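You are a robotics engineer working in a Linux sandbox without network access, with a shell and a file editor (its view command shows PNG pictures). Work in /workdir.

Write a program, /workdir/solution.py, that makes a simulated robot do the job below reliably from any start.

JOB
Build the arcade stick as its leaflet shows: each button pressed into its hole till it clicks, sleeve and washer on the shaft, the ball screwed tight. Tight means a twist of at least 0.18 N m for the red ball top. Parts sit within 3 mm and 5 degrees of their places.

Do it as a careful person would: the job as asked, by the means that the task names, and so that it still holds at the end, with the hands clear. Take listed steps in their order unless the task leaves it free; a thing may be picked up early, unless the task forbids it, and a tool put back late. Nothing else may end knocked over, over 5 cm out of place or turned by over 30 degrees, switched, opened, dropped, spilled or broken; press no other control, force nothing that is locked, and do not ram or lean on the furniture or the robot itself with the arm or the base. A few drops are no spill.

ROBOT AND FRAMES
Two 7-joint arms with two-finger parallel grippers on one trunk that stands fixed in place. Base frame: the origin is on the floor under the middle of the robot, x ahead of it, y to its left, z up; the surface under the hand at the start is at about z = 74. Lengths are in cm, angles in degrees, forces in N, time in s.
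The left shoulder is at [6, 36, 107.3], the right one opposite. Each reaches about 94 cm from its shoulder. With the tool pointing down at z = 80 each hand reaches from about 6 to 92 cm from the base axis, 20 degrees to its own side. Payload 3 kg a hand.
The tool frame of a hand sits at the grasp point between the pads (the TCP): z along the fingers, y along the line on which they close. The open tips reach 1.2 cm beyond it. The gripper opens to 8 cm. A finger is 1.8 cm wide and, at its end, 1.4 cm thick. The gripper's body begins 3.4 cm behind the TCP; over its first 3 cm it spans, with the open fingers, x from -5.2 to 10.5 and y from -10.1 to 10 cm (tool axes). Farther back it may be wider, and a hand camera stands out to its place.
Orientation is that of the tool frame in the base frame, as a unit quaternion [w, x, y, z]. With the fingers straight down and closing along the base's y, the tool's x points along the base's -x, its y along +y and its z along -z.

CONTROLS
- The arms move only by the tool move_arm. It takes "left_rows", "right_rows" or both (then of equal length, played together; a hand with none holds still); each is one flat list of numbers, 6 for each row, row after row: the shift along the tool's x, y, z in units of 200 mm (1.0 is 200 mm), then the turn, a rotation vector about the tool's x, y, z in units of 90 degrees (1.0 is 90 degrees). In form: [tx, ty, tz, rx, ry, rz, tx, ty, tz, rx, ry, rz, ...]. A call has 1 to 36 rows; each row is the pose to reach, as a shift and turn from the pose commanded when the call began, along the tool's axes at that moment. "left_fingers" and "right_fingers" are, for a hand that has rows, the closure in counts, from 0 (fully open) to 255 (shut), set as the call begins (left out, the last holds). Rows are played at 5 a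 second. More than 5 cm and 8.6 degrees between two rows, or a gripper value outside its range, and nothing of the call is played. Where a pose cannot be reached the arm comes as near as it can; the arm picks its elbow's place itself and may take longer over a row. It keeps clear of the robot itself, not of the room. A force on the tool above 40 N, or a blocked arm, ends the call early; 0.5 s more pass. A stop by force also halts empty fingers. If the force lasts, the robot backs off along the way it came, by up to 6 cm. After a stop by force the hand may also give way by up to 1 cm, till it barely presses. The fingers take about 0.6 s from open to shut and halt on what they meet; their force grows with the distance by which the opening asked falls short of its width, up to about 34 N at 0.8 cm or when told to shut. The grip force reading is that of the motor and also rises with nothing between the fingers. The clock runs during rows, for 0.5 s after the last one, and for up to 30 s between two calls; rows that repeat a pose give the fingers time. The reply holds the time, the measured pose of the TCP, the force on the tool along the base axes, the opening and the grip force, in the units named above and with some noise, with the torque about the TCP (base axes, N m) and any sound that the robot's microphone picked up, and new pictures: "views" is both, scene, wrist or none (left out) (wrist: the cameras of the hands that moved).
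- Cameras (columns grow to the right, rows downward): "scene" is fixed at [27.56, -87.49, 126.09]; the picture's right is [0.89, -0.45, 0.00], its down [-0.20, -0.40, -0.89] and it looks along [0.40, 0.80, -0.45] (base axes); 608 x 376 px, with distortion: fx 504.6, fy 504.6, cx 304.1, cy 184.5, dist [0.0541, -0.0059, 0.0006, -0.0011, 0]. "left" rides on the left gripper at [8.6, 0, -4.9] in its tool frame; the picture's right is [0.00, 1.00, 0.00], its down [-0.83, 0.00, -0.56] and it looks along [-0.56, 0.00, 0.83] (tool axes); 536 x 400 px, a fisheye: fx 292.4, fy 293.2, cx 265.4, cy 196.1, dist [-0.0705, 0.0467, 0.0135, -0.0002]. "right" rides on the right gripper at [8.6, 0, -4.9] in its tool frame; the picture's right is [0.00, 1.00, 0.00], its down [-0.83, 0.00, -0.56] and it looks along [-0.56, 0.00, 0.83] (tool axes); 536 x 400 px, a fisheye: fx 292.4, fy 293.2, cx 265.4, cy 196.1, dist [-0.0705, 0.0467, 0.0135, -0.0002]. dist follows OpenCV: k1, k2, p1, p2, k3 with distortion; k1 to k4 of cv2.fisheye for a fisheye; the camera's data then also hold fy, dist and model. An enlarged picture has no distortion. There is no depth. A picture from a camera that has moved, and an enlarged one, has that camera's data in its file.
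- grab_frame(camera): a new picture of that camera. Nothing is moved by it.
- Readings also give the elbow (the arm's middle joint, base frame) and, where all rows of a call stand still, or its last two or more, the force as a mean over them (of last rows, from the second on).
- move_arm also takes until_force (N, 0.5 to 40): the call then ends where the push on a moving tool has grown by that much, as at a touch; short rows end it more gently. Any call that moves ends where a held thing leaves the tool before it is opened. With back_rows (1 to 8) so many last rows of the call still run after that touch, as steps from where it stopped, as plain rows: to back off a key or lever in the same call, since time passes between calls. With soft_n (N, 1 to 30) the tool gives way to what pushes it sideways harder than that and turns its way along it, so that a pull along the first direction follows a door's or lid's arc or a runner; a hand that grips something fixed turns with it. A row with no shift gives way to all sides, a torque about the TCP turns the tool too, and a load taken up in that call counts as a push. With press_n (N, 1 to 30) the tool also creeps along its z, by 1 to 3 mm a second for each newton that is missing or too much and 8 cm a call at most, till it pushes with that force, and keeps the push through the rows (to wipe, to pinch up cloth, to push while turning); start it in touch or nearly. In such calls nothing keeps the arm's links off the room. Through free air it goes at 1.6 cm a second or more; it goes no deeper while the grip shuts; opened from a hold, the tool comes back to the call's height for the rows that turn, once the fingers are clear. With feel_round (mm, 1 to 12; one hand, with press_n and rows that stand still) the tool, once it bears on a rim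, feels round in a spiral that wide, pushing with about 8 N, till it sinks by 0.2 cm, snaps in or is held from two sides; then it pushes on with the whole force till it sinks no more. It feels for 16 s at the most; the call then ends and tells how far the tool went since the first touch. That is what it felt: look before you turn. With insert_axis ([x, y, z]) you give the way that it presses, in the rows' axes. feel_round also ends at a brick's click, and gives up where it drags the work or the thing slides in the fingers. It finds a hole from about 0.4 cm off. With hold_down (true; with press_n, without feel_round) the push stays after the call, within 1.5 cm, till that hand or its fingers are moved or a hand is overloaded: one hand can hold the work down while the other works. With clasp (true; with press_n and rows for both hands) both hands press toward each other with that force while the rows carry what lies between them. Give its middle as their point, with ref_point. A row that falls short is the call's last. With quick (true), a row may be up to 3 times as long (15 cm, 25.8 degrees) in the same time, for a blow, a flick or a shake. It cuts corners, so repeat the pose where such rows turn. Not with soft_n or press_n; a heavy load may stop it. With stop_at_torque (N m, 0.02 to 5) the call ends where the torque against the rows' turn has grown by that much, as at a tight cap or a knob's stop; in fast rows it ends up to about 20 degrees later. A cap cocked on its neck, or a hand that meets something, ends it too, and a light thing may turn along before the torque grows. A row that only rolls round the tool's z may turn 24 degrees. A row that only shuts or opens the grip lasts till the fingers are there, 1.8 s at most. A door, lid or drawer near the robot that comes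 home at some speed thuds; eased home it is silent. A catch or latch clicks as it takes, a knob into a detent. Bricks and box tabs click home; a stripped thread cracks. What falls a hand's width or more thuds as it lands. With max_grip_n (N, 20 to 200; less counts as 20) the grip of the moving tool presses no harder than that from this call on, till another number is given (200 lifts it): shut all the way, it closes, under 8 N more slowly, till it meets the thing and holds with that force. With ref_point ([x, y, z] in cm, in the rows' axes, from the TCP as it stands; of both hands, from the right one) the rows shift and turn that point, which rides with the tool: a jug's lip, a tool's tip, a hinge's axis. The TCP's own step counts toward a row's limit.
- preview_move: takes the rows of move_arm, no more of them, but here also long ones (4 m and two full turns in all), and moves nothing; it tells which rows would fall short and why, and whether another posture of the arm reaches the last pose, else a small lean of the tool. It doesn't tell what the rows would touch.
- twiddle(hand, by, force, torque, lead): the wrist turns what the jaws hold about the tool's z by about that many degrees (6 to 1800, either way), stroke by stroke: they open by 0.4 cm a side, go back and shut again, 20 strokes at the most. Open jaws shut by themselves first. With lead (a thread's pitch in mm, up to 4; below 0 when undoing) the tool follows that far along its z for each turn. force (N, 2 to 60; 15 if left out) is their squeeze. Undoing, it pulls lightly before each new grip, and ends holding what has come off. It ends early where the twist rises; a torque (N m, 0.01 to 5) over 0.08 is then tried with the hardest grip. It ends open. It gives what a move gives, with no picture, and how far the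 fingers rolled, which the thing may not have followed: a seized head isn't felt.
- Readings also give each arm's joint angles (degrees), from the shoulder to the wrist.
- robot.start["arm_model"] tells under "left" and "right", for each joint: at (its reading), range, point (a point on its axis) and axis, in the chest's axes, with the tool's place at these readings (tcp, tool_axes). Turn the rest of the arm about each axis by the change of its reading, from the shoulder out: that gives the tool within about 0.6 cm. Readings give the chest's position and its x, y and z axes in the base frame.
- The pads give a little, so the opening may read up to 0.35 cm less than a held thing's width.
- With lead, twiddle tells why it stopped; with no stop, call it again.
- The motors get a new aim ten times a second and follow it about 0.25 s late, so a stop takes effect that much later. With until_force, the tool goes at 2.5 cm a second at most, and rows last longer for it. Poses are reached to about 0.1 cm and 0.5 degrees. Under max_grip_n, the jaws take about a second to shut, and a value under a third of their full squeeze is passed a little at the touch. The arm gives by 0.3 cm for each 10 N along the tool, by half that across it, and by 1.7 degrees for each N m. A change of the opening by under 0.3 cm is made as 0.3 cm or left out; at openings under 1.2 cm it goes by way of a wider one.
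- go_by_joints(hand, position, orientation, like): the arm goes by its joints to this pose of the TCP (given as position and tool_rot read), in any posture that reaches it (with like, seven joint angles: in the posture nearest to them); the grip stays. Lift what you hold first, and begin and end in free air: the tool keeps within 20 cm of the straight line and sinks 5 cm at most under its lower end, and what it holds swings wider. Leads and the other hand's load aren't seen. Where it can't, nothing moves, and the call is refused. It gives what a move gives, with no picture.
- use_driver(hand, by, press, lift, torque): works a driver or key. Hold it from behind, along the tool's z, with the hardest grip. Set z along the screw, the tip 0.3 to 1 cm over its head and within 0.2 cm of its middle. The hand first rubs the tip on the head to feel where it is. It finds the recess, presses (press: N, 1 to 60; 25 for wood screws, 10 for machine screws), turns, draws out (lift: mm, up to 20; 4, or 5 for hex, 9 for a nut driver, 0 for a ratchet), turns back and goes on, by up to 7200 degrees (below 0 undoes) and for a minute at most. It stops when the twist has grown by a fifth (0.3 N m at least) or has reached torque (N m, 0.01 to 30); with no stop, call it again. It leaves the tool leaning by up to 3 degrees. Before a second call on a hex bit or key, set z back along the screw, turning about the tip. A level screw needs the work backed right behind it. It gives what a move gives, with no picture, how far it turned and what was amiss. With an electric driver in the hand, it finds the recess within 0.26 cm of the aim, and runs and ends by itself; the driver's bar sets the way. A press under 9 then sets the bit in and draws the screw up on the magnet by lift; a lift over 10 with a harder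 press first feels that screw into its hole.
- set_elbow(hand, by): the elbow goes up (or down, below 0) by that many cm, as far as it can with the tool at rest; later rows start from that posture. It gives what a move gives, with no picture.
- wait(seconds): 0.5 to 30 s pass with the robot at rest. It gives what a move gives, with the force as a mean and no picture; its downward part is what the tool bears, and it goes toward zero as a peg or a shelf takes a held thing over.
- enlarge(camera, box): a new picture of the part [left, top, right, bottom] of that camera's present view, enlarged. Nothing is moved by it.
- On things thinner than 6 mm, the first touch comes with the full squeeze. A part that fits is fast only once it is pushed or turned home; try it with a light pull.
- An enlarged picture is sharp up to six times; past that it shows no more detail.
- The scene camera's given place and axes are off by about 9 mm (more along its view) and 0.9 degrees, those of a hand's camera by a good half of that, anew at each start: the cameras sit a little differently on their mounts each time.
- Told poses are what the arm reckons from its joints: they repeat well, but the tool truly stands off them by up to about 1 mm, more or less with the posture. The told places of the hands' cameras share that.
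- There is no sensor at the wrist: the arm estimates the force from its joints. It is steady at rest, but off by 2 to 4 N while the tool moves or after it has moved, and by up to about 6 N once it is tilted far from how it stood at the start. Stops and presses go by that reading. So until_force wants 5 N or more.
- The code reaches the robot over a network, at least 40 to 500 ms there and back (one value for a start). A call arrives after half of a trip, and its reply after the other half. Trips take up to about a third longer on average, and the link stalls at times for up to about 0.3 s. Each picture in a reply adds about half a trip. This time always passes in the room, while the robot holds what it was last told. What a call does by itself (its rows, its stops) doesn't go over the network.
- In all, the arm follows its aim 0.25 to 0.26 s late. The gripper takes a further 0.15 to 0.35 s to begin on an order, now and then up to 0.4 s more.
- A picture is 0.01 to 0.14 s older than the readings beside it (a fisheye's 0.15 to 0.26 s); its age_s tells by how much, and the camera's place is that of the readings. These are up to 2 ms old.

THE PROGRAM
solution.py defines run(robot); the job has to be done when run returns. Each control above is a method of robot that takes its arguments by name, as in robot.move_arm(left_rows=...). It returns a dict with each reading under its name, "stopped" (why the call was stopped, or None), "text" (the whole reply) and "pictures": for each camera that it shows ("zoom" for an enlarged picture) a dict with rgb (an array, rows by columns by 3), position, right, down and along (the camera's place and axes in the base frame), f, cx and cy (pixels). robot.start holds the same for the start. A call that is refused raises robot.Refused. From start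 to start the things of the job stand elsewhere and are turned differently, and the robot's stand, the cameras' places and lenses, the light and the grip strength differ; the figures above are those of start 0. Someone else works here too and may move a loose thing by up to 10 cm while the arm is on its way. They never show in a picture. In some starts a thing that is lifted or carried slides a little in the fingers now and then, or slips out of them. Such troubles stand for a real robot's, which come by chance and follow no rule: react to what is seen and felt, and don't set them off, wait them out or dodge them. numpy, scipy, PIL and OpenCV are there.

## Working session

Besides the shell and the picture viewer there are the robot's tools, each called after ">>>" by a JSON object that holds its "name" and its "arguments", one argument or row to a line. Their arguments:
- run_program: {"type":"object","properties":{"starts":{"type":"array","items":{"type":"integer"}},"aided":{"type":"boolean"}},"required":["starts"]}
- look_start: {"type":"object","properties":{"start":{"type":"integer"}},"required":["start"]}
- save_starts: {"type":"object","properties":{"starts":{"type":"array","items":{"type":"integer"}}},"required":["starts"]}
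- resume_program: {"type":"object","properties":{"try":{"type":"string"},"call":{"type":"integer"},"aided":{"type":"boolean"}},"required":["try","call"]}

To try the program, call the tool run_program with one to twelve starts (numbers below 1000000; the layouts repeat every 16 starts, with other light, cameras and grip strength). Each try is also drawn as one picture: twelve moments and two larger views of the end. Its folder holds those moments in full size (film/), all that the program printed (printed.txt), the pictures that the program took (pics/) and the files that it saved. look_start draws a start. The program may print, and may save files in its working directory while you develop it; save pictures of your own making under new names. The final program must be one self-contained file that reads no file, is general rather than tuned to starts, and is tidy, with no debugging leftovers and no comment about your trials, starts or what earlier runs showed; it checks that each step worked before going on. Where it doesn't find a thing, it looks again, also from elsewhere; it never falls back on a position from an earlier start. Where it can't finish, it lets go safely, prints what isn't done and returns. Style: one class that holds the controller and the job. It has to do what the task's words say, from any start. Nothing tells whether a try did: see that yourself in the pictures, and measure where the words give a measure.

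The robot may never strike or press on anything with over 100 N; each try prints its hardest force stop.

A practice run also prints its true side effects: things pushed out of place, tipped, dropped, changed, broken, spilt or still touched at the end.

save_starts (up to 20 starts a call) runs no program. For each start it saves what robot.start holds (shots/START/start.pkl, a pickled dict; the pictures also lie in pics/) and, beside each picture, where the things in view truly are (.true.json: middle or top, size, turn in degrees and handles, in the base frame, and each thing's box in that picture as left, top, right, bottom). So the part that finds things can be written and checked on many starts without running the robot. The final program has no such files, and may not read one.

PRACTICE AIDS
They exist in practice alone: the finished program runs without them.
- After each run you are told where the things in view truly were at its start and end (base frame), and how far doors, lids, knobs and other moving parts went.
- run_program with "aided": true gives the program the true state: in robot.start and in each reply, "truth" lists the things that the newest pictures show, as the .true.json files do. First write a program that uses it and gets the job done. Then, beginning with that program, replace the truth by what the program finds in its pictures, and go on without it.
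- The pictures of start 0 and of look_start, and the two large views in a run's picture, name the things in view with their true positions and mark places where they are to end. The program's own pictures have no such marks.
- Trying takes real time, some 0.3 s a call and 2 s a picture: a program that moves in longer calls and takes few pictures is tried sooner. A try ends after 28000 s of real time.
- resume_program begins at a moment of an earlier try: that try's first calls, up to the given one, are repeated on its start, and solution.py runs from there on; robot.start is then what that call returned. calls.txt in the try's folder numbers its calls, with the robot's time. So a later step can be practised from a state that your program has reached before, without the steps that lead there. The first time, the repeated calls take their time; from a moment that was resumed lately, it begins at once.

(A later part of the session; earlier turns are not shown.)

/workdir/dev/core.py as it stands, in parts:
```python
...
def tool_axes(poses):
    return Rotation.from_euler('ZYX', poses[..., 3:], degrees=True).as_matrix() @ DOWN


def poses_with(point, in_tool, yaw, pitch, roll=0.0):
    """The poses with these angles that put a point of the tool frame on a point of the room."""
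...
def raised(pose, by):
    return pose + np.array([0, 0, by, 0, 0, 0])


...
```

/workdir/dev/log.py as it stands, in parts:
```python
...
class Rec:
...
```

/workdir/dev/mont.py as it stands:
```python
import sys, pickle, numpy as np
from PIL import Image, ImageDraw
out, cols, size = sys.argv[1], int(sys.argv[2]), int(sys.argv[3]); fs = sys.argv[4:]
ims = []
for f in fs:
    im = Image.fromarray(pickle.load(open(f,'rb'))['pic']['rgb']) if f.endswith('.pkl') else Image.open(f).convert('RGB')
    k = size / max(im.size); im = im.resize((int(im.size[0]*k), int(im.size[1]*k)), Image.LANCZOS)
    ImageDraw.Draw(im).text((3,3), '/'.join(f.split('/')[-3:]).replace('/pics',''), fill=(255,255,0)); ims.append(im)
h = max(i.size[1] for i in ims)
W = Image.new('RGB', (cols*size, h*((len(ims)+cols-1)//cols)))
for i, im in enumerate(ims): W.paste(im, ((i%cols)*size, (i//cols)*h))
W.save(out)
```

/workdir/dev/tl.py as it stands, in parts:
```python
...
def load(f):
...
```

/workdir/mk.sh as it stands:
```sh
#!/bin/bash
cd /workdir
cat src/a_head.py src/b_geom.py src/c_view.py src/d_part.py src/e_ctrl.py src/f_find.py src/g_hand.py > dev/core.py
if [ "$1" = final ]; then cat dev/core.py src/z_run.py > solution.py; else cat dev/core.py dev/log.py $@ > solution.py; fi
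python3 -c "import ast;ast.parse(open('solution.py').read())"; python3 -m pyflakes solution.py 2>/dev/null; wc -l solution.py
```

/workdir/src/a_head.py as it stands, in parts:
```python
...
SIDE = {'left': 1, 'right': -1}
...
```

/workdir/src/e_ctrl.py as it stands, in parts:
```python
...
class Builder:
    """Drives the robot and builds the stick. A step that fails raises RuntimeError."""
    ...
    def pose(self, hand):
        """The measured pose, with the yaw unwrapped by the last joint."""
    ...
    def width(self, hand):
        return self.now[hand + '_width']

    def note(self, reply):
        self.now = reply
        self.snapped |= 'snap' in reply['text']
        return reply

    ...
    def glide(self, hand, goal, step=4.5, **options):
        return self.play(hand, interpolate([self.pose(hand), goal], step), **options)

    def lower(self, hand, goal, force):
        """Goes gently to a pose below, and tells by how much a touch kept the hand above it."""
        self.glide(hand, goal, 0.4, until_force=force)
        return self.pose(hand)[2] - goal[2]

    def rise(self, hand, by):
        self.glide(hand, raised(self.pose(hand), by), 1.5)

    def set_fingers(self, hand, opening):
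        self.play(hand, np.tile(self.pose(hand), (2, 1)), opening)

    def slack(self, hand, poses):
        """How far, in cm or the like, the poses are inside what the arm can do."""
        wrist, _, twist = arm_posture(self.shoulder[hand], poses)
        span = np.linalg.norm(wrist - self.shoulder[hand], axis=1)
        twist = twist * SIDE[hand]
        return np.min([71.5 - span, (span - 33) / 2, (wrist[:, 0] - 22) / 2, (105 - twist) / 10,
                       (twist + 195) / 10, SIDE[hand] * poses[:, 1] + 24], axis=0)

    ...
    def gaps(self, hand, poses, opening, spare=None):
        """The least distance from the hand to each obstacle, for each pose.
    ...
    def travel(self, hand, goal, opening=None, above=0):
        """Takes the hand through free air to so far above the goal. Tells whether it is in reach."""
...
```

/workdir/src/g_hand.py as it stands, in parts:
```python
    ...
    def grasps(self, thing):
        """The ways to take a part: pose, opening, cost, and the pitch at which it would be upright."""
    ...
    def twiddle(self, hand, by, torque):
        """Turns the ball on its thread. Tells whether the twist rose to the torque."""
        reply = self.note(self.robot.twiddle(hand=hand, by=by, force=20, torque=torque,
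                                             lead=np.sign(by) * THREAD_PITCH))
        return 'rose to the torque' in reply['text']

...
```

```bash
cd /workdir && grep -E "show_bore|twiddle|screw|ball .*share" runs/014_start24/log.txt | tail -14 | cut -c1-260; sed -n '/======= washer/,$p' runs/014_start22/log.txt | grep -v scan | tail -14 | cut -c1-330; python3 dev/mont.py pics/m0.png 5 320 runs/014_start24/p{098,102,110,118}*_z.pkl runs/014_start22/*show*_z.pkl runs/014_start24/p10[5-9]*_z.pkl
```

```text
1300 #721 show_bore raised RuntimeError('the move was stopped: stopped in row 10 (left hand): the held thing left the tool; the commanded pose is now the measured one')
1305 #726 p167 identify ball [57.82  5.22 75.61] share 0.96 score 35 tilt 0 hd 0 ERR [ 0.02  0.02 -0.09] tilt 0/55
1310 #730 p169 identify ball [57.78  5.22 75.64] share 0.95 score 34 tilt 0 hd 0 ERR [-0.02  0.02 -0.06] tilt 0/55
1314 #733 p170 identify ball [57.78  5.21 75.66] share 0.91 score 32 tilt 0 hd 0 ERR [-0.02  0.01 -0.04] tilt 0/55
1319 #736 p171 identify ball [57.9   5.14 75.62] share 0.87 score 30 tilt 0 hd 0 ERR [ 0.1  -0.06 -0.08] tilt 0/55
1325 #739 p172 identify ball [57.79  5.09 75.62] share 0.93 score 34 tilt 0 hd 0 ERR [-0.01 -0.11 -0.08] tilt 0/55
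1330 #742 p173 identify ball [57.73  5.14 75.61] share 0.93 score 33 tilt 0 hd 0 ERR [-0.07 -0.06 -0.09] tilt 0/55
1352 #752 p174 show_bore ball sure True c [-0.01  0.    0.58] a [ 0.81  0.02 -0.58] w 3.31 ERR [-0.07 -0.09 -0.01] tilt 114/115
1376 #766 p177 identify ball [56.03 -2.14 75.58] share 0.95 score 35 tilt 0 hd 0 ERR [ 0.13 -0.04 -0.12] tilt 0/0
1396 #776 p178 show_bore ball sure True c [ 0.04 -0.    0.54] a [ 0.01 -0.04 -1.  ] w 3.27 ERR [ 0.02 -0.1   0.05] tilt 61/60
   #788 twiddle t: 1478.8 | left_position: [75.76, 14.28, 85.31] | left_tool_rot: [0.006, 0.903, -0.43, -0.002] | left_contact_force: [-1.3, -1.6, 0.5] | left_mean force: [-1.41, -1.56, 0.56] | left_torque: [-0.02, -0.12, -0.03] | left_width: 5.09 | left_finge
   #789 twiddle t: 1544.8 | left_position: [75.72, 14.31, 85.13] | left_tool_rot: [0.0, 0.899, -0.438, -0.002] | left_contact_force: [-0.3, -0.9, 0.0] | left_mean force: [-0.41, -0.75, -0.08] | left_torque: [-0.05, -0.1, 0.08] | left_width: 5.09 | left_finger_
   #790 twiddle t: 1581.0 | left_position: [75.69, 14.33, 84.99] | left_tool_rot: [-0.001, 0.45, 0.893, 0.004] | left_contact_force: [0.3, -1.3, 0.6] | left_mean force: [0.32, -1.07, 0.56] | left_torque: [-0.01, 0.06, 0.0] | left_width: 5.09 | left_finger_forc
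1584 #792 p180 screw True
502 #363 p93 lower left goal [58.94 34.14 77.26 60.    0.    0.  ] short -0.02 F [0.4 0.7 1.5]
505 #365 p93 pick left [58.93 34.13 80.22 59.84  0.06 -0.1 ] ball sure True c [-0.03 -0.    0.49] a [ 0. -0. -1.] w 3.28 ERR [ 0.04  0.05 -0.07] tilt 0/0
514 #370 p94 show_bore ball sure True c [-0.03 -0.    0.49] a [-0.01 -0.   -1.  ] w 3.28 ERR [-0.02 -0.07 -0.08] tilt 61/60
523 #375 p95 track_case [67.    6.14 80.09 -0.09] ERR [0.   0.14]
525 #378 p96 look_at_held ball sure True c [-0.07  0.1   0.57] a [-0.01 -0.   -1.  ] w 3.28 ERR [ 0.02  0.23 -0.19] tilt 1/0
   #381 stopped: stopped in row 5 (left hand): the force on the tool changed by as much as was asked; the commanded pose now lies on the row's line, as far along as the tool got [] [65.85 14.28 85.55] [0.2 0.6 2.2] 3.28
529 #381 p96 lower left goal [65.84 14.22 85.16 50.    0.    0.  ] short 0.39 F [0.2 0.6 2.2]
529 #381 p96 mount True
   #382 twiddle t: 595.0 | left_position: [65.83, 14.25, 85.31] | left_tool_rot: [-0.009, 0.909, 0.417, -0.004] | left_contact_force: [0.8, -0.3, 0.1] | left_mean force: [0.78, -0.35, 0.04] | left_torque: [0.08, 0.02, 0.08] | left_width: 5.07 | left_finger_force: 0.0 | left_joint a [65.83 14.25 85.31] None
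   #383 twiddle t: 662.6 | left_position: [65.76, 14.18, 84.94] | left_tool_rot: [-0.007, 0.859, -0.511, -0.004] | left_contact_force: [0.9, -0.2, 0.5] | left_mean force: [0.85, -0.34, 0.49] | left_torque: [0.04, 0.12, 0.05] | left_width: 5.07 | left_finger_force: 0.1 | left_joint  [65.76 14.18 84.94] None
   #384 twiddle t: 688.0 | left_position: [65.72, 14.21, 84.93] | left_tool_rot: [-0.009, 0.764, 0.645, 0.002] | left_contact_force: [0.7, -0.2, -0.3] | left_mean force: [0.78, -0.15, -0.4] | left_torque: [-0.06, 0.02, 0.12] | left_width: 5.07 | left_finger_force: 0.2 | left_joint  [65.72 14.21 84.93] the twist at the wrist rose
691 #386 p96 screw True
693 #390 p98 identify ball [65.76 14.32 84.37] share 0.93 score 33 tilt 0 hd 0 ERR [-0.04  0.02 -0.23] tilt 0/0
693 #390 p98 fit ======= ball cpu 49
```

View /workdir/pics/m0.png

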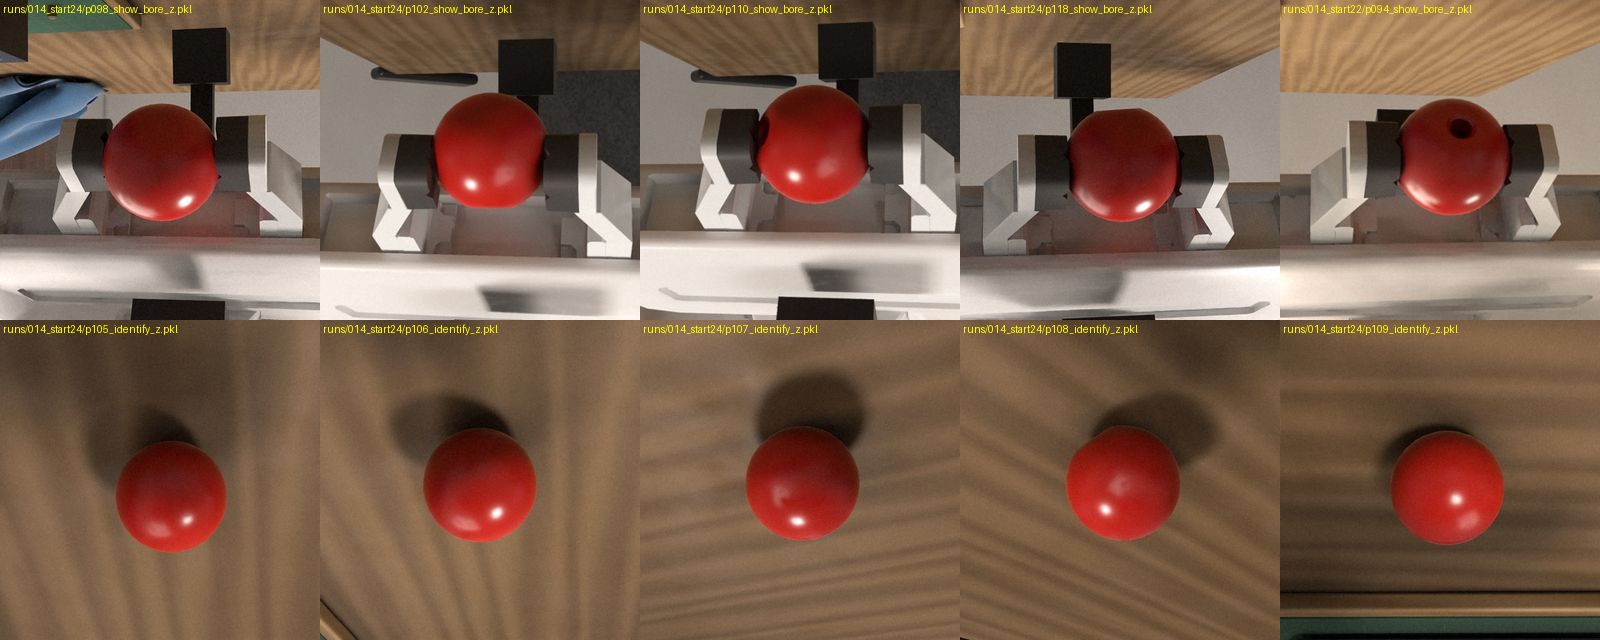

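```bash
cd /workdir && cat > dev/t_plan.py <<'E'
exec(open('dev/tl.py').read())
d,b,v=load(sorted(glob.glob(sys.argv[1]+'/p*.pkl'))[-1]); th=b.loose[sys.argv[2]]; print(th.centre,b.leaflet,b.case)
w=b.grasps(th)
for hand in SIDE:
    sl=b.slack(hand,w.poses); ok=np.where((sl>-1.5)&(w.cost<99))[0]
    if not len(ok): continue
    G=np.concatenate([b.gaps(hand,w.poses[ok[i:i+200]],w.opening[ok[i:i+200]],th)[:,:4] for i in range(0,len(ok),200)])
    m=np.minimum(G.min(1),sl[ok]/2)
    for i in np.argsort(-m)[:8]: print(hand,w.poses[ok[i]],'slack %.2f'%sl[ok[i]],G[i],w.opening[ok[i]].round(1),(th.centre+0.65*Z-w.poses[ok[i],:3])@tool_axes(w.poses[ok[i]]))
E
python3 dev/t_plan.py runs/014_start19 'yellow button'
```

```text
[85.22  6.36 75.2 ] namespace(frame=array([89.78,  6.33, 74.  , -0.46]), width=44.0) [71.85  5.95 80.13  0.56]
left [  84.43    6.37   77.04 -180.     15.      0.  ] slack 0.10 [-0.14  2.56  0.68  1.65] 4.0 [0.45 0.   1.35]
left [  84.43    6.37   77.04 -180.     15.      0.  ] slack 0.10 [-0.14  2.56  0.68  1.65] 4.6 [0.45 0.   1.35]
left [  84.87    6.37   77.15 -180.     15.      0.  ] slack -0.28 [-0.02  2.23  1.1   1.76] 4.0 [-0.    0.    1.35]
left [  84.87    6.37   77.15 -180.     15.      0.  ] slack -0.28 [-0.02  2.23  1.1   1.76] 4.6 [-0.    0.    1.35]
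left [  84.89    6.48   77.15 -200.     15.      0.  ] slack 0.03 [-0.16  2.15  0.56  1.76] 4.6 [-0.    0.    1.35]
left [  84.89    6.48   77.15 -200.     15.      0.  ] slack 0.03 [-0.16  2.15  0.56  1.76] 4.0 [-0.    0.    1.35]
left [  84.87    6.43   77.15 -190.     15.      0.  ] slack -0.05 [-0.16  2.09  0.65  1.76] 4.6 [-0.    0.    1.35]
left [  84.87    6.43   77.15 -190.     15.      0.  ] slack -0.05 [-0.16  2.09  0.68  1.76] 4.0 [-0.    0.    1.35]
right [  84.9     5.81   77.12 -120.     45.      0.  ] slack -1.27 [-1.87  0.23  0.44  1.64] 4.6 [-0.45 -0.    1.35]
right [  84.9     5.81   77.12 -120.     45.      0.  ] slack -1.27 [-1.87  0.23  0.44  1.64] 4.0 [-0.45 -0.    1.35]
right [  84.99    5.97   76.95 -120.     45.      0.  ] slack -1.46 [-2.05  0.07  0.26  1.46] 4.6 [-0.45 -0.    1.1 ]
right [  84.99    5.97   76.95 -120.     45.      0.  ] slack -1.46 [-2.05  0.07  0.26  1.46] 4.0 [-0.45 -0.    1.1 ]
right [ 84.3    5.83  76.79 210.    30.     0.  ] slack -1.31 [-2.08  3.32  0.1   1.3 ] 4.0 [0.45 0.   1.35]
right [ 84.3    5.83  76.79 210.    30.     0.  ] slack -1.31 [-2.08  3.18  0.1   1.3 ] 4.6 [0.45 0.   1.35]
right [ 84.4    5.68  76.79 220.    30.     0.  ] slack -1.47 [-2.08  2.28  0.1   1.3 ] 4.6 [0.45 0.   1.35]
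right [ 84.4    5.68  76.79 220.    30.     0.  ] slack -1.47 [-2.08  2.28  0.1   1.3 ] 4.0 [0.45 0.   1.35]
```

```bash
cd /workdir && cat > dev/res.py <<'E'
def restore(robot, pkl, start):
    r = Rec(robot); st = pickle.load(open('/workdir/shots/%d/start.pkl' % start, 'rb'))
    b = r.b = Builder(Record(start=st)); b.robot = r
    vars(b).update(pickle.load(open('/workdir/runs/' + pkl, 'rb'))['state'])
    b.now = robot.wait(seconds=0.5)
    return b
def short(rep): return [l for l in rep['text'].split('\n') if not l.startswith(('left_', 'right_', 'chest', 't:'))]
E
cat > dev/x.py <<'E'
def run(robot):
    b = restore(robot, '014_start22/p098_identify_z.pkl', 22); h = 'left'
    def ball():
        t = [t for t in robot.grab_frame(camera=h)['truth'] if 'ball' in t['name']][0]; return t['centre'], t['tilt']
    def tw(by, tq):
        rep = b.note(robot.twiddle(hand=h, by=by, force=20, torque=tq, lead=float(np.sign(by)))); print('tw', by, tq, short(rep), b.pose(h), b.width(h), ball()); return rep
    g = np.array([65.78, 14.22, 84.95, 0, 0, 0]); b.loose = {}
    b.travel(h, g, 5, 4); b.lower(h, g, 8)
    for _ in range(4):
        tw(-1080, 0.6)
        if b.width(h) < 3.6: break
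    b.rise(h, 1); print(ball())
    for tilt, off in ((8, 0), (0, 0.3), (15, 0)):
        p = b.pose(h); p[:2] = g[:2]; p[3:] = 0; b.glide(h, p); b.lower(h, raised(p, -2.5), 7); p = b.pose(h); print('contact', p, ball())
        if tilt:
            b.set_fingers(h, 4.2); c = np.array(ball()[0]) - (0, 0, .12)
            b.glide(h, poses_with(c, (0, 0, .5), 0., tilt)[0]); b.set_fingers(h, 0)
        b.rise(h, 1); p = b.pose(h); p[:2] = g[:2] + (off, 0); p[3:] = 0; b.glide(h, p); print('hover', ball())
        b.lower(h, raised(p, -2.5), 7); print('TEST', tilt, off, b.pose(h), ball())
        tw(720, 0.25)
        for _ in range(2):
            tw(-1080, 0.6)
            if b.width(h) < 3.6: break
        b.rise(h, 1)
    p = b.pose(h); p[:2] = g[:2]; p[3:] = 0; b.glide(h, p); b.lower(h, raised(p, -2.5), 7)
    for _ in range(4):
        if tw(1080, 0.25)['stopped']: break
    for tq in (0.35, 0.5, 0.8): tw(200, tq)
E
./mk.sh dev/res.py dev/x.py; sed -n '388,392p' runs/014_start22/calls.txt | cut -c1-120
```

```text
1601 solution.py
388 693.4 s move_arm
389 693.4 s grab_frame
390 693.6 s enlarge
391 694.0 s preview_move
392 697.6 s move_arm
```

>>> {"name": "resume_program", "arguments": {
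  "try": "runs/014_start22",
  "call": 388,
  "aided": true
}}

```text
start 22: the program ran to its end; ended at 1050 s after 69 calls; force stops 1, the hardest at 40 N; side effects: stick sleeve is still touched; picture: runs/015_start22/film.png
truly, at the start (base frame, cm): shaft sleeve middle [77.7, 31.9, 76.6], turned -123.0 degrees; red dust washer middle [66.5, 34.0, 76.5], turned -90.0 degrees; red arcade button middle [69.0, -28.7, 75.3], turned -76.0 degrees; yellow arcade button middle [59.2, -31.5, 75.3], turned 58.0 degrees; green arcade button middle [56.8, -21.3, 76.5], turned -173.0 degrees; blue arcade button middle [80.1, -15.4, 75.3], turned -30.0 degrees; orange arcade button middle [51.5, -24.6, 75.3], turned -70.0 degrees; purple arcade button middle [59.3, -12.6, 76.5], turned 83.0 degrees; white arcade button middle [51.0, 29.6, 75.3], turned 103.0 degrees; black arcade button middle [81.0, 37.9, 75.3], turned 149.0 degrees; red ball top middle [59.0, 34.0, 76.9], turned -170.0 degrees; arcade stick case middle [67.0, 6.0, 79.5], turned -90.0 degrees; arcade stick board middle [67.0, 6.0, 75.4], turned -90.0 degrees
truly, at the end (base frame, cm): shaft sleeve middle [64.7, 14.3, 81.6], turned -157.0 degrees; red dust washer middle [64.7, 14.3, 80.3], turned -89.0 degrees; red arcade button middle [66.7, 5.0, 79.7], turned -74.0 degrees; yellow arcade button middle [68.3, 0.9, 79.7], turned 122.0 degrees; green arcade button middle [68.1, -3.5, 79.7], turned 90.0 degrees; blue arcade button middle [61.9, 5.4, 79.7], turned -28.0 degrees; orange arcade button middle [63.5, 1.3, 79.7], turned -106.0 degrees; purple arcade button middle [63.3, -3.1, 79.7], turned 137.0 degrees; white arcade button middle [73.2, 2.5, 79.7], turned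 106.0 degrees; black arcade button middle [73.4, -2.0, 79.7], turned 90.0 degrees; red ball top middle [82.5, 21.8, 75.7], turned -156.0 degrees; arcade stick case middle [66.3, 6.2, 79.5], turned -87.0 degrees; arcade stick board middle [67.0, 6.0, 75.4], turned -90.0 degrees; arcade stick leaflet middle [94.2, 8.9, 87.3], turned -88.0 degrees
69  14.31  86.28 110.68   0.07   0.09] 3.3 ([65.7, 14.3, 85.7], 1)
([65.7, 14.3, 86.6], 1)
contact [65.74 14.2  86.05  0.   -0.34 -0.11] ([65.8, 14.2, 85.5], 1)
hover ([65.8, 14.2, 86.2], 8)
TEST 8 0 [65.86 14.28 86.06  0.11  0.   -0.11] ([65.9, 14.2, 85.6], 8)
tw 720 0.25 ['fingers rolled: 720.0', 'strokes: 5'] [  65.49   14.35   85.93 -180.57    0.23   -0.23] 5.07 ([65.5, 14.4, 85.1], 0)
tw -1080 0.6 ['fingers rolled: -470.0', 'strokes: 3', 'stopped: it has come off its thread and is still held'] [ 65.51  14.37  86.59 109.7    0.12  -0.23] 3.28 ([65.5, 14.4, 85.7], 1)
contact [65.82 14.21 86.43 -0.11 -0.11  0.  ] ([65.8, 14.2, 85.6], 1)
hover ([66.1, 14.2, 86.5], 1)
TEST 0 0.3 [66.17 14.19 86.44 -0.11 -0.11  0.  ] ([66.2, 14.2, 85.6], 1)
tw 720 0.25 ['fingers rolled: 240.0', 'strokes: 2', 'stopped: the grip shut on nothing'] [ 66.03  14.2   86.16 -60.16  -0.02  -0.26] 0.0 ([82.5, 21.8, 75.7], 103)
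tw -1080 0.6 ['fingers rolled: 0.0', 'strokes: 0', 'stopped: the jaws are shut, and hold nothing'] [ 66.03  14.19  86.16 -60.16  -0.02  -0.26] 0.0 ([82.5, 21.8, 75.7], 103)
contact [65.75 14.27 85.13  0.    0.11  0.23] ([82.5, 21.8, 75.7], 103)
hover ([82.5, 21.8, 75.7], 103)
TEST 15 0 [66.17 14.39 82.22  0.23 -0.69 -0.12] ([82.5, 21.8, 75.7], 103)
tw 720 0.25 ['stops so far: 1, the hardest at 40 N', 'fingers rolled: 0.0', 'strokes: 0', 'stopped: the jaws are shut, and hold nothing'] [66.18 14.39 82.19  0.12 -0.57 -0.12] 0.0 ([82.5, 21.8, 75.7], 103)
tw -1080 0.6 ['stops so far: 1, the hardest at 40 N', 'fingers rolled: 0.0', 'strokes: 0', 'stopped: the jaws are shut, and hold nothing'] [66.18 14.39 82.19  0.12 -0.57 -0.12] 0.0 ([82.5, 21.8, 75.7], 103)
tw 1080 0.25 ['stops so far: 1, the hardest at 40 N', 'fingers rolled: 0.0', 'strokes: 0', 'stopped: the jaws are shut, and hold nothing'] [66.12 14.29 83.06  0.34 -0.8  -0.  ] 0.0 ([82.5, 21.8, 75.7], 103)
tw 200 0.35 ['stops so far: 1, the hardest at 40 N', 'fingers rolled: 0.0', 'strokes: 0', 'stopped: the jaws are shut, and hold nothing'] [66.12 14.29 83.06  0.34 -0.8  -0.  ] 0.0 ([82.5, 21.8, 75.7], 103)
tw 200 0.5 ['stops so far: 1, the hardest at 40 N', 'fingers rolled: 0.0', 'strokes: 0', 'stopped: the jaws are shut, and hold nothing'] [66.12 14.29 83.06  0.34 -0.8  -0.  ] 0.0 ([82.5, 21.8, 75.7], 103)
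tw 200 0.8 ['stops so far: 1, the hardest at 40 N', 'fingers rolled: 0.0', 'strokes: 0', 'stopped: the jaws are shut, and hold nothing'] [66.12 14.29 83.06  0.34 -0.8  -0.  ] 0.0 ([82.5, 21.8, 75.7], 103)
```

```bash
cd /workdir && ls && cat mk.sh && wc -l src/* dev/*.py && cat src/a_head.py src/b_geom.py
```

```text
dev
mk.sh
pics
runs
shots
solution.py
src
start0
#!/bin/bash
cd /workdir
cat src/a_head.py src/b_geom.py src/c_view.py src/d_part.py src/e_ctrl.py src/f_find.py src/g_hand.py > dev/core.py
if [ "$1" = final ]; then cat dev/core.py src/z_run.py > solution.py; else cat dev/core.py dev/log.py $@ > solution.py; fi
python3 -c "import ast;ast.parse(open('solution.py').read())"; python3 -m pyflakes solution.py 2>/dev/null; wc -l solution.py
    60 src/a_head.py
   140 src/b_geom.py
   213 src/c_view.py
   259 src/d_part.py
   325 src/e_ctrl.py
   183 src/f_find.py
   324 src/g_hand.py
     2 src/z_run.py
    60 dev/base.py
    66 dev/cal1.py
    17 dev/cal2.py
    23 dev/col.py
  1504 dev/core.py
    14 dev/e1.py
    39 dev/e2.py
    42 dev/e3.py
    59 dev/e4.py
    18 dev/e5.py
    44 dev/g1.py
    21 dev/geo.py
    10 dev/lay.py
    62 dev/log.py
    12 dev/mont.py
     7 dev/res.py
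     4 dev/t_arm.py
    10 dev/t_ball.py
     9 dev/t_cal.py
    12 dev/t_case.py
    50 dev/t_dims.py
    47 dev/t_fit.py
     5 dev/t_held.py
     8 dev/t_j.py
     7 dev/t_ov.py
     9 dev/t_plan.py
    24 dev/t_wide.py
    30 dev/tl.py
    28 dev/x.py
  3747 total
"""Builds the arcade stick in the order of its leaflet, with two arms and their hand cameras.

Lengths are in cm and angles in degrees. A pose of a tool is (x, y, z, yaw, pitch, roll): with all
three angles at zero the fingers point down and the camera is on the robot's side. The case's own
frame has its origin in the middle of the top plate, x toward the logo and y toward the shaft.
"""
from itertools import product
from types import SimpleNamespace as Record

import cv2
import numpy as np
from scipy.optimize import least_squares
from scipy.spatial.transform import Rotation

X, Y, Z = np.eye(3)
DOWN = np.diag([-1.0, 1.0, -1.0])
SIDE = {'left': 1, 'right': -1}
OTHER = {'left': 'right', 'right': 'left'}
YAWS = np.arange(-220.0, 221.0, 10.0)
PITCHES = np.arange(-45.0, 56.0, 5.0)

# ---------------------------------------------------------------- the kit

TABLE = 74.0
BOARD = TABLE + 1.2
PLATE = BOARD + 5.0
CASE_HALF = np.array([9.5, 15.0])
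BOARD_HALF = np.array([11.5, 33.0])
PEGS = [(-0.5, 20.5), (-7.5, 24.0), (-0.5, 28.0)]
PEG_SHOULDER = 1.25
SHAFT = (-1.2, 8.2)
SHAFT_HEIGHT = 3.7
CAP_HEIGHT = 0.8
GREY_PRINT = [(-7.6, -15), (9.5, -15), (9.5, 0), (6.85, 2.95), (5.7, 15), (-4.2, 15), (-6.85, 2.4)]
LEAFLET_WIDTH, LEAFLET_SLANT, LEAFLET_LEAN = 42.0, 30.3, 29.0

# In the board's frame: where to look for parts, and the x of the strip where they are set down.
SEARCH_POINTS = [(13, 8), (6, 32), (-13, 20), (-13, -18), (4, -33), (13, -12), (-16, 0), (0, 0),
                 (-14, 38), (-14, -38), (14, 42), (14, -42), (0, 52), (0, -52)]
FREE_STRIP = -21.0
BORE_HEIGHT = 1.52
THREAD_PITCH = 1.0  # mm
TIGHTENING = 0.25  # N m

# Each part with its shape, its colour and its place on the plate, in the leaflet's order.
PARTS = {
    'white button': ('small', 'white', (6.8, -4.0)),
    'black button': ('small', 'black', (6.8, -8.5)),
    'red button': ('large', 'red', (0.4, -1.2)),
    'yellow button': ('large', 'yellow', (1.8, -5.4)),
    'green button': ('large', 'green', (1.4, -9.8)),
    'blue button': ('large', 'blue', (-4.4, -0.6)),
    'orange button': ('large', 'orange', (-3.0, -4.8)),
    'purple button': ('large', 'purple', (-3.4, -9.2)),
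    'sleeve': ('sleeve', 'black', SHAFT),
    'washer': ('washer', 'red', SHAFT),
    'ball': ('ball', 'red', SHAFT),
}
HOLE_RADIUS = {'small': 1.206, 'large': 1.508}

# ---------------------------------------------------------------- geometry


def unit(v):
    return v / (np.linalg.norm(v, axis=-1, keepdims=True) + 1e-12)


def dot(a, b):
    return np.sum(a * b, axis=-1, keepdims=True)


def wrap(angle):
    return (angle + 180) % 360 - 180


def angle_between(a, b):
    return np.degrees(np.arccos(np.clip(dot(unit(a), unit(b))[..., 0], -1, 1)))


def heading_of(v):
    return np.degrees(np.arctan2(v[..., 1], v[..., 0]))


def turn(axis, angle):
    return Rotation.from_rotvec(np.radians(angle) * np.asarray(axis)).as_matrix()


def combinations(*values):
    """One flat array for each argument, which together run through all their combinations."""
    return [grid.ravel() for grid in np.meshgrid(*[np.array(v, float) for v in values])]


def tool_axes(poses):
    return Rotation.from_euler('ZYX', poses[..., 3:], degrees=True).as_matrix() @ DOWN


def poses_with(point, in_tool, yaw, pitch, roll=0.0):
    """The poses with these angles that put a point of the tool frame on a point of the room."""
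    angles = np.stack(np.broadcast_arrays(np.atleast_1d(yaw), pitch, roll), axis=-1)
    poses = np.hstack([np.zeros_like(angles, float), angles])
    in_tool = np.broadcast_to(in_tool, angles.shape)
    poses[:, :3] = point - np.einsum('nij,nj->ni', tool_axes(poses), in_tool)
    return poses


def raised(pose, by):
    return pose + np.array([0, 0, by, 0, 0, 0])


def interpolate(corners, step=4.5, swing=8.0):
    """Poses from corner to corner, the first left out, each within one row of the one before."""
    poses = []
    for a, b in zip(corners[:-1], corners[1:]):
        yaw, pitch, roll = np.abs(b[3:] - a[3:])
        count = max(np.linalg.norm(b[:3] - a[:3]) / step, (np.hypot(yaw, pitch) + roll) / swing)
        poses += list(np.linspace(a, b, int(count) + 2)[1:])
    return np.array(poses)


def on_frame(frame, points):
    """Room coordinates of points (x, y) or (x, y, z) of a level frame (x, y, z, yaw)."""
    points = np.asarray(points, float)
    return frame[:3] + points @ turn(Z, frame[3])[:, :points.shape[-1]].T


def in_frame(frame, points):
    return (points - frame[:3]) @ turn(Z, frame[3])


def make_box(origin, axes, low, high):
    low, high = np.array(low, float), np.array(high, float)
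    return Record(centre=origin + axes @ (low + high) / 2, axes=axes, half=np.abs(high - low) / 2)


def box_distance(box, points):
    beyond = np.abs((points - box.centre) @ box.axes) - box.half
    return np.linalg.norm(np.maximum(beyond, 0), axis=-1) + np.minimum(beyond.max(axis=-1), 0)


def post_distance(post, points):
    """Distance from an upright cylinder (x, y, radius, top) that has no lower end."""
    aside = np.hypot(points[..., 0] - post[0], points[..., 1] - post[1]) - post[2]
    above = points[..., 2] - post[3]
    outside = np.hypot(np.maximum(aside, 0), np.maximum(above, 0))
    return outside + np.minimum(np.maximum(aside, above), 0)


def blocked(eye, points, boxes):
    """Tells for each point whether one of the boxes lies between it and the eye."""
    hit = np.zeros(np.broadcast_shapes(eye.shape, points.shape)[:-1], bool)
    for box in boxes:
        start = (eye - box.centre) @ box.axes
        way = (points - eye) @ box.axes + 1e-9
        a, b = (-box.half - start) / way, (box.half - start) / way
        enter, leave = np.minimum(a, b).max(axis=-1), np.maximum(a, b).min(axis=-1)
        hit |= (enter < leave) & (enter < 1) & (leave > 0)
    return hit


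def hand_shape():
    """Points on the hand, in the tool frame: x, y, z, radius, and the jaw they move with."""
    rows = []
    for z, half, thick in [(1.2, 0.9, 1.4), (0.3, 0.9, 1.4), (-0.6, 0.9, 1.5), (-1.3, 1.0, 2.1),
                           (-2.0, 1.05, 2.6), (-3.0, 1.05, 2.6)]:
        for x, y, jaw in product((-half, 0, half), (0, thick / 2, thick), (-1, 1)):
            rows.append((x, y * jaw, z, 0, jaw))
    solid = [product((-1.8, -0.6, 0.6, 1.8), np.linspace(-10.1, 10.1, 19), [-3.4]),
             product((-2.4, 2.4), np.linspace(-10.1, 10.1, 9), [-6.0]),
             product((-3.2, 3.2), np.linspace(-10.4, 10.4, 7), [-10.0]),
             product((-5.2, -4.1, -3.0), (-1.6, -0.5, 0.5, 1.6), [-4.45]),
             product([-5.2], (-1.6, 0, 1.6), [-8.0])]
    solid += [product([x], (-1.7, -0.6, 0.6, 1.7), [z])
              for x, z in [(10.1, -5.3), (8.8, -5.6), (7.4, -6.2), (11.0, -6.8), (11.6, -8.2)]]
    rows += [(*point, 0, 0) for points in solid for point in points]
    rows += [(0, 0, -13.0, 4.6, 0), (0, 0, -17.0, 4.6, 0), (0, 0, -21.0, 5.5, 0)]
    return np.array(rows, float)


HAND_SHAPE = hand_shape()


def arm_posture(shoulder, poses):
    """The wrist's centre, the way up the forearm and the hand's twist, with the elbow on top."""
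    axes = tool_axes(poses)
    along = axes[..., 2]
    flange = poses[:, :3] - 20.7 * along
    forearm = inward = unit(shoulder - flange)
    for _ in range(3):
        link = unit(np.cross(along, np.cross(forearm + 0.15 * inward, along)))
        wrist = flange + 8.8 * link
        span = np.linalg.norm(shoulder - wrist, axis=-1, keepdims=True)
        line = (shoulder - wrist) / span
        rise = np.arccos(np.clip((39.3 ** 2 + span ** 2 - 32.7 ** 2) / (78.6 * span), -1, 1))
        rise += np.radians(12.1)
        forearm = line * np.cos(rise) + unit(Z - dot(Z, line) * line) * np.sin(rise)
    twist = np.degrees(np.arctan2(dot(link, axes[..., 1]), dot(link, axes[..., 0])))[:, 0]
    level = poses[:, 3] - heading_of(poses[:, :3] - shoulder)
    return wrist, forearm, level + wrap(twist - level)
```

```bash
cd /workdir && cat src/c_view.py
```

```text
# ---------------------------------------------------------------- pictures


def make_view(picture):
    """A picture with its camera: eye, axes (right, down, along as columns) and lens."""
    axes = np.stack([picture['right'], picture['down'], picture['along']], axis=1)
    return Record(image=cv2.GaussianBlur(picture['rgb'].astype(np.float32), (0, 0), 0.7),
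                  eye=np.array(picture['position'], float),
                  axes=Rotation.from_matrix(axes).as_matrix(),
                  focal=np.array([picture['f'], picture.get('fy', picture['f'])]),
                  middle=np.array([picture['cx'], picture['cy']]),
                  bend=picture['dist'] if picture.get('model') == 'fisheye' else None,
                  screens=[])


def corrected(view, error):
    """The view with its camera shifted and turned along its own axes."""
    eye = view.eye + view.axes @ error[:3]
    axes = view.axes @ Rotation.from_rotvec(error[3:], degrees=True).as_matrix()
    return Record(**{**vars(view), 'eye': eye, 'axes': axes})


def project(view, points):
    local = (points - view.eye) @ view.axes
    if view.bend is None:
        return view.middle + view.focal * local[..., :2] / np.maximum(local[..., 2:], 0.01)
    angle = np.minimum(np.arctan2(np.hypot(local[..., :1], local[..., 1:2]), local[..., 2:]), 1.4)
    bent = angle * np.polyval([*view.bend[::-1], 1], angle ** 2)
    return view.middle + view.focal * unit(local[..., :2]) * bent


def visible(view, points):
    pixels = project(view, points)
    inside = np.all((pixels > 3) & (pixels < np.array(view.image.shape[1::-1]) - 4), axis=-1)
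    return inside & ~blocked(view.eye, points, view.screens)


def sample(image, pixels):
    return cv2.remap(image, pixels.astype(np.float32), None, cv2.INTER_LINEAR,
                     borderMode=cv2.BORDER_REPLICATE)


def colours_at(view, grid):
    return sample(view.image, project(view, grid))


def flat_grid(origin, down, right, rows, columns):
    """Points of a plane, laid out as the pixels of an image."""
    return origin + rows[:, None, None] * down + columns[None, :, None] * right


FAINT_EDGE = 12.0


def find_edges(view, points, tangents, span, dark_left):
    """Looks up to span cm across each expected edge for the real one.

    Gives its pixel, its normal in the picture and its weight as a measurement. With dark_left only
    edges count that are darker on the left of their tangent.
    """
    pixels = project(view, points)
    along = unit(project(view, points + 0.01 * tangents) - pixels)
    normals = along @ np.array([[0, 1], [-1, 0]])
    scale = view.focal[0] / np.linalg.norm(points - view.eye, axis=1)
    step = np.maximum(max(span / 12, 0.015) * scale, 0.25)
    offsets = np.arange(-18, 19)
    across = pixels[:, None] + (step[:, None] * offsets)[..., None] * normals[:, None]
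    strip = sum(sample(view.image, across + (shift * scale[:, None] * along)[:, None])
                for shift in np.linspace(-0.08, 0.08, 5)) / 5
    slope = cv2.GaussianBlur(np.gradient(strip, axis=1), (9, 1), 1.5)[:, 5:-5]
    strength = np.maximum(slope.mean(axis=2), 0) if dark_left else np.linalg.norm(slope, axis=2)
    strength *= (scale / step)[:, None] / np.sqrt(strip.mean(axis=(1, 2)) + 10)[:, None]
    peaks = (strength[:, 1:-1] >= strength[:, :-2]) & (strength[:, 1:-1] > strength[:, 2:])
    nearness = np.exp(-(offsets[6:-6] * (step / scale)[:, None] / span) ** 2)
    best = (strength[:, 1:-1] * peaks * nearness).argmax(axis=1) + 1
    before, top, after = (strength[np.arange(len(best)), best + i] for i in (-1, 0, 1))
    fine = np.clip(0.5 * (after - before) / np.maximum(2 * top - before - after, 1e-6), -1, 1)
    found = pixels + ((best - 13 + fine) * step)[:, None] * normals
    weight = peaks.any(axis=1) * top ** 2 / (top ** 2 + FAINT_EDGE ** 2)
    return Record(pixels=found, normals=normals / scale[:, None], weight=weight)


def edge_misfit(view, points, edges):
    """How far, in cm across the line of sight, the points lie from the edges found for them."""
    return dot(project(view, points) - edges.pixels, edges.normals)[:, 0]


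def robust(misfit, edges, spread):
    """Residuals for least squares that give little say to weak edges and to wrong ones."""
    return edges.weight * np.sign(misfit) * np.sqrt(np.log1p((misfit / spread) ** 2))


def best_match(image, template):
    """Correlation, and the row and column of the template's middle, where it fits best."""
    scores = cv2.matchTemplate(image.astype(np.float32), template.astype(np.float32),
                               cv2.TM_CCOEFF_NORMED)
    where = np.unravel_index(np.argmax(scores), scores.shape)
    return scores[where], np.array(where) + (np.array(template.shape) - 1) // 2


# ---------------------------------------------------------------- the case and the leaflet


def ring(middle, radius, count):
    angles = np.linspace(0, 2 * np.pi, count, endpoint=False)
    return np.array(middle) + radius * np.stack([np.cos(angles), np.sin(angles)], axis=1)


def plate_outlines(filled=()):
    """The dark shapes on the plate, as polygons that run anticlockwise: open holes and arrows."""
    shapes = [ring(place, HOLE_RADIUS[kind], 24) for name, (kind, _, place) in PARTS.items()
              if kind in HOLE_RADIUS and name not in filled]
    arrow = np.array([(3.2, -0.41), (4.02, 0), (3.2, 0.41)])
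    return shapes + [SHAFT + arrow @ turn(Z, angle)[:2, :2].T for angle in range(0, 360, 45)]


def plate_edges(filled):
    """Points and tangents, in the case's frame, of edges that are dark on their left."""
    points, tangents = [], []
    for shape in plate_outlines(filled) + [np.array(GREY_PRINT[::-1], float)]:
        for a, b in zip(shape, np.roll(shape, -1, axis=0)):
            count = int(np.linalg.norm(b - a) / 0.8) + 1
            points += [a + (b - a) * (i + 0.5) / count for i in range(count)]
            tangents += [unit(b - a)] * count
    return np.array(points), np.array(tangents)


def plate_image(scale):
    """The plate's brightness seen from above, with rows along x and columns along y."""
    fine = 4 * scale
    image = np.full((2 * CASE_HALF * fine).astype(int), 0.4, np.float32)
    for shape, shade in [(np.array(GREY_PRINT), 1.0)] + [(s, 0.1) for s in plate_outlines()] \
            + [(ring(SHAFT, 1.15, 16), 0.3)]:
        cv2.fillPoly(image, [((shape + CASE_HALF) * fine)[:, ::-1].astype(np.int32)], shade)
    return cv2.resize(image, None, fx=0.25, fy=0.25, interpolation=cv2.INTER_AREA)


def search_case(view):
    """The frame of the case as this wide view suggests it, and how well the plate's print fits."""
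    template, cells = plate_image(2), np.arange(-45, 45, 0.5)
    middle = np.array([65.0, 0.0, PLATE])

    def match(yaw):
        axes = turn(Z, yaw)
        grid = flat_grid(middle, axes[:, 0], axes[:, 1], cells, cells)
        grey = colours_at(view, grid).mean(axis=2)
        grey[~visible(view, grid)] = np.median(grey)
        score, (row, column) = best_match(grey, template)
        return score, np.append(grid[row, column] + axes @ (0.25, 0.25, 0), yaw)

    rough = max(map(match, range(-180, 180, 10)), key=lambda found: found[0])[1][3]
    return max(map(match, rough + np.arange(-6, 7, 2)), key=lambda found: found[0])


def fit_case(views, frame, spans, filled=(), calibrate=False):
    """Fits the plate's edges to the views of one camera, and with calibrate that camera as well.

    Gives the case's frame, the camera's error and the share of the edges in sight that agree.
    """
    points, tangents = plate_edges(filled)
    state = np.zeros(10 if calibrate else 4)
    leeway = np.array([5, 5, 0.02 if calibrate else 0.2, 10, 0.15, 0.15, 0.15, 0.2, 0.2, 0.2])

    def scene(state):
        cameras = [corrected(view, state[4:]) for view in views] if calibrate else views
        return cameras, on_frame(frame + state[:4], points)

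    def misfits(state):
        cameras, world = scene(state)
        return [edge_misfit(camera, world[shown], edges)
                for camera, (shown, edges) in zip(cameras, found)]

    def residuals(state, spread):
        terms = [robust(misfit, edges, spread) for misfit, (_, edges) in zip(misfits(state), found)]
        return np.concatenate(terms + [state / leeway[:len(state)]])

    for span in spans:
        cameras, world = scene(state)
        ways = tangents @ turn(Z, frame[3] + state[3])[:, :2].T
        found = []
        for camera in cameras:
            shown = visible(camera, world)
            if shown.sum() < 30:
                return frame, np.zeros(6), 0.0
            found.append((shown, find_edges(camera, world[shown], ways[shown], span, True)))
        state = least_squares(residuals, state, args=(span / 4,), max_nfev=25).x
    agree = [(np.abs(misfit) < 0.08) & (edges.weight > 0.3)
             for misfit, (_, edges) in zip(misfits(state), found)]
    return frame + state[:4], state[4:], min(share.mean() for share in agree)


def find_leaflet(views, board):
    """The frame of the middle of the leaflet's lower edge, where paper meets wood, and its contrast."""
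    rows, columns = np.arange(12.5, 27, 0.25), np.arange(-36, 36.1, 0.5)
    window = np.pad(np.ones(int(2 * LEAFLET_WIDTH) + 1), 8, constant_values=-1.0)[None]
    best = -np.inf, None
    for yaw in board[3] + np.arange(-12, 12.5, 1.0):
        axes = turn(Z, yaw)
        grid = flat_grid(np.append(board[:2], TABLE), axes[:, 0], axes[:, 1], rows, columns)
        steps, counts = 0, 1e-6
        for view in views:
            image, shown = colours_at(view, grid), visible(view, grid)
            saturation = np.ptp(image, axis=2) / np.maximum(image.max(axis=2), 45)
            shown = shown[:-2] & shown[2:]
            steps, counts = steps + (saturation[:-2] - saturation[2:] - 0.05) * shown, counts + shown
        scores = cv2.filter2D(np.clip(steps / counts, -0.1, 0.15), -1, window / window.size,
                              borderType=cv2.BORDER_CONSTANT)
        row, column = np.unravel_index(scores.argmax(), scores.shape)
        if scores.max() > best[0]:
            best = scores.max(), np.append(grid[row + 1, column], yaw)
    return best
```

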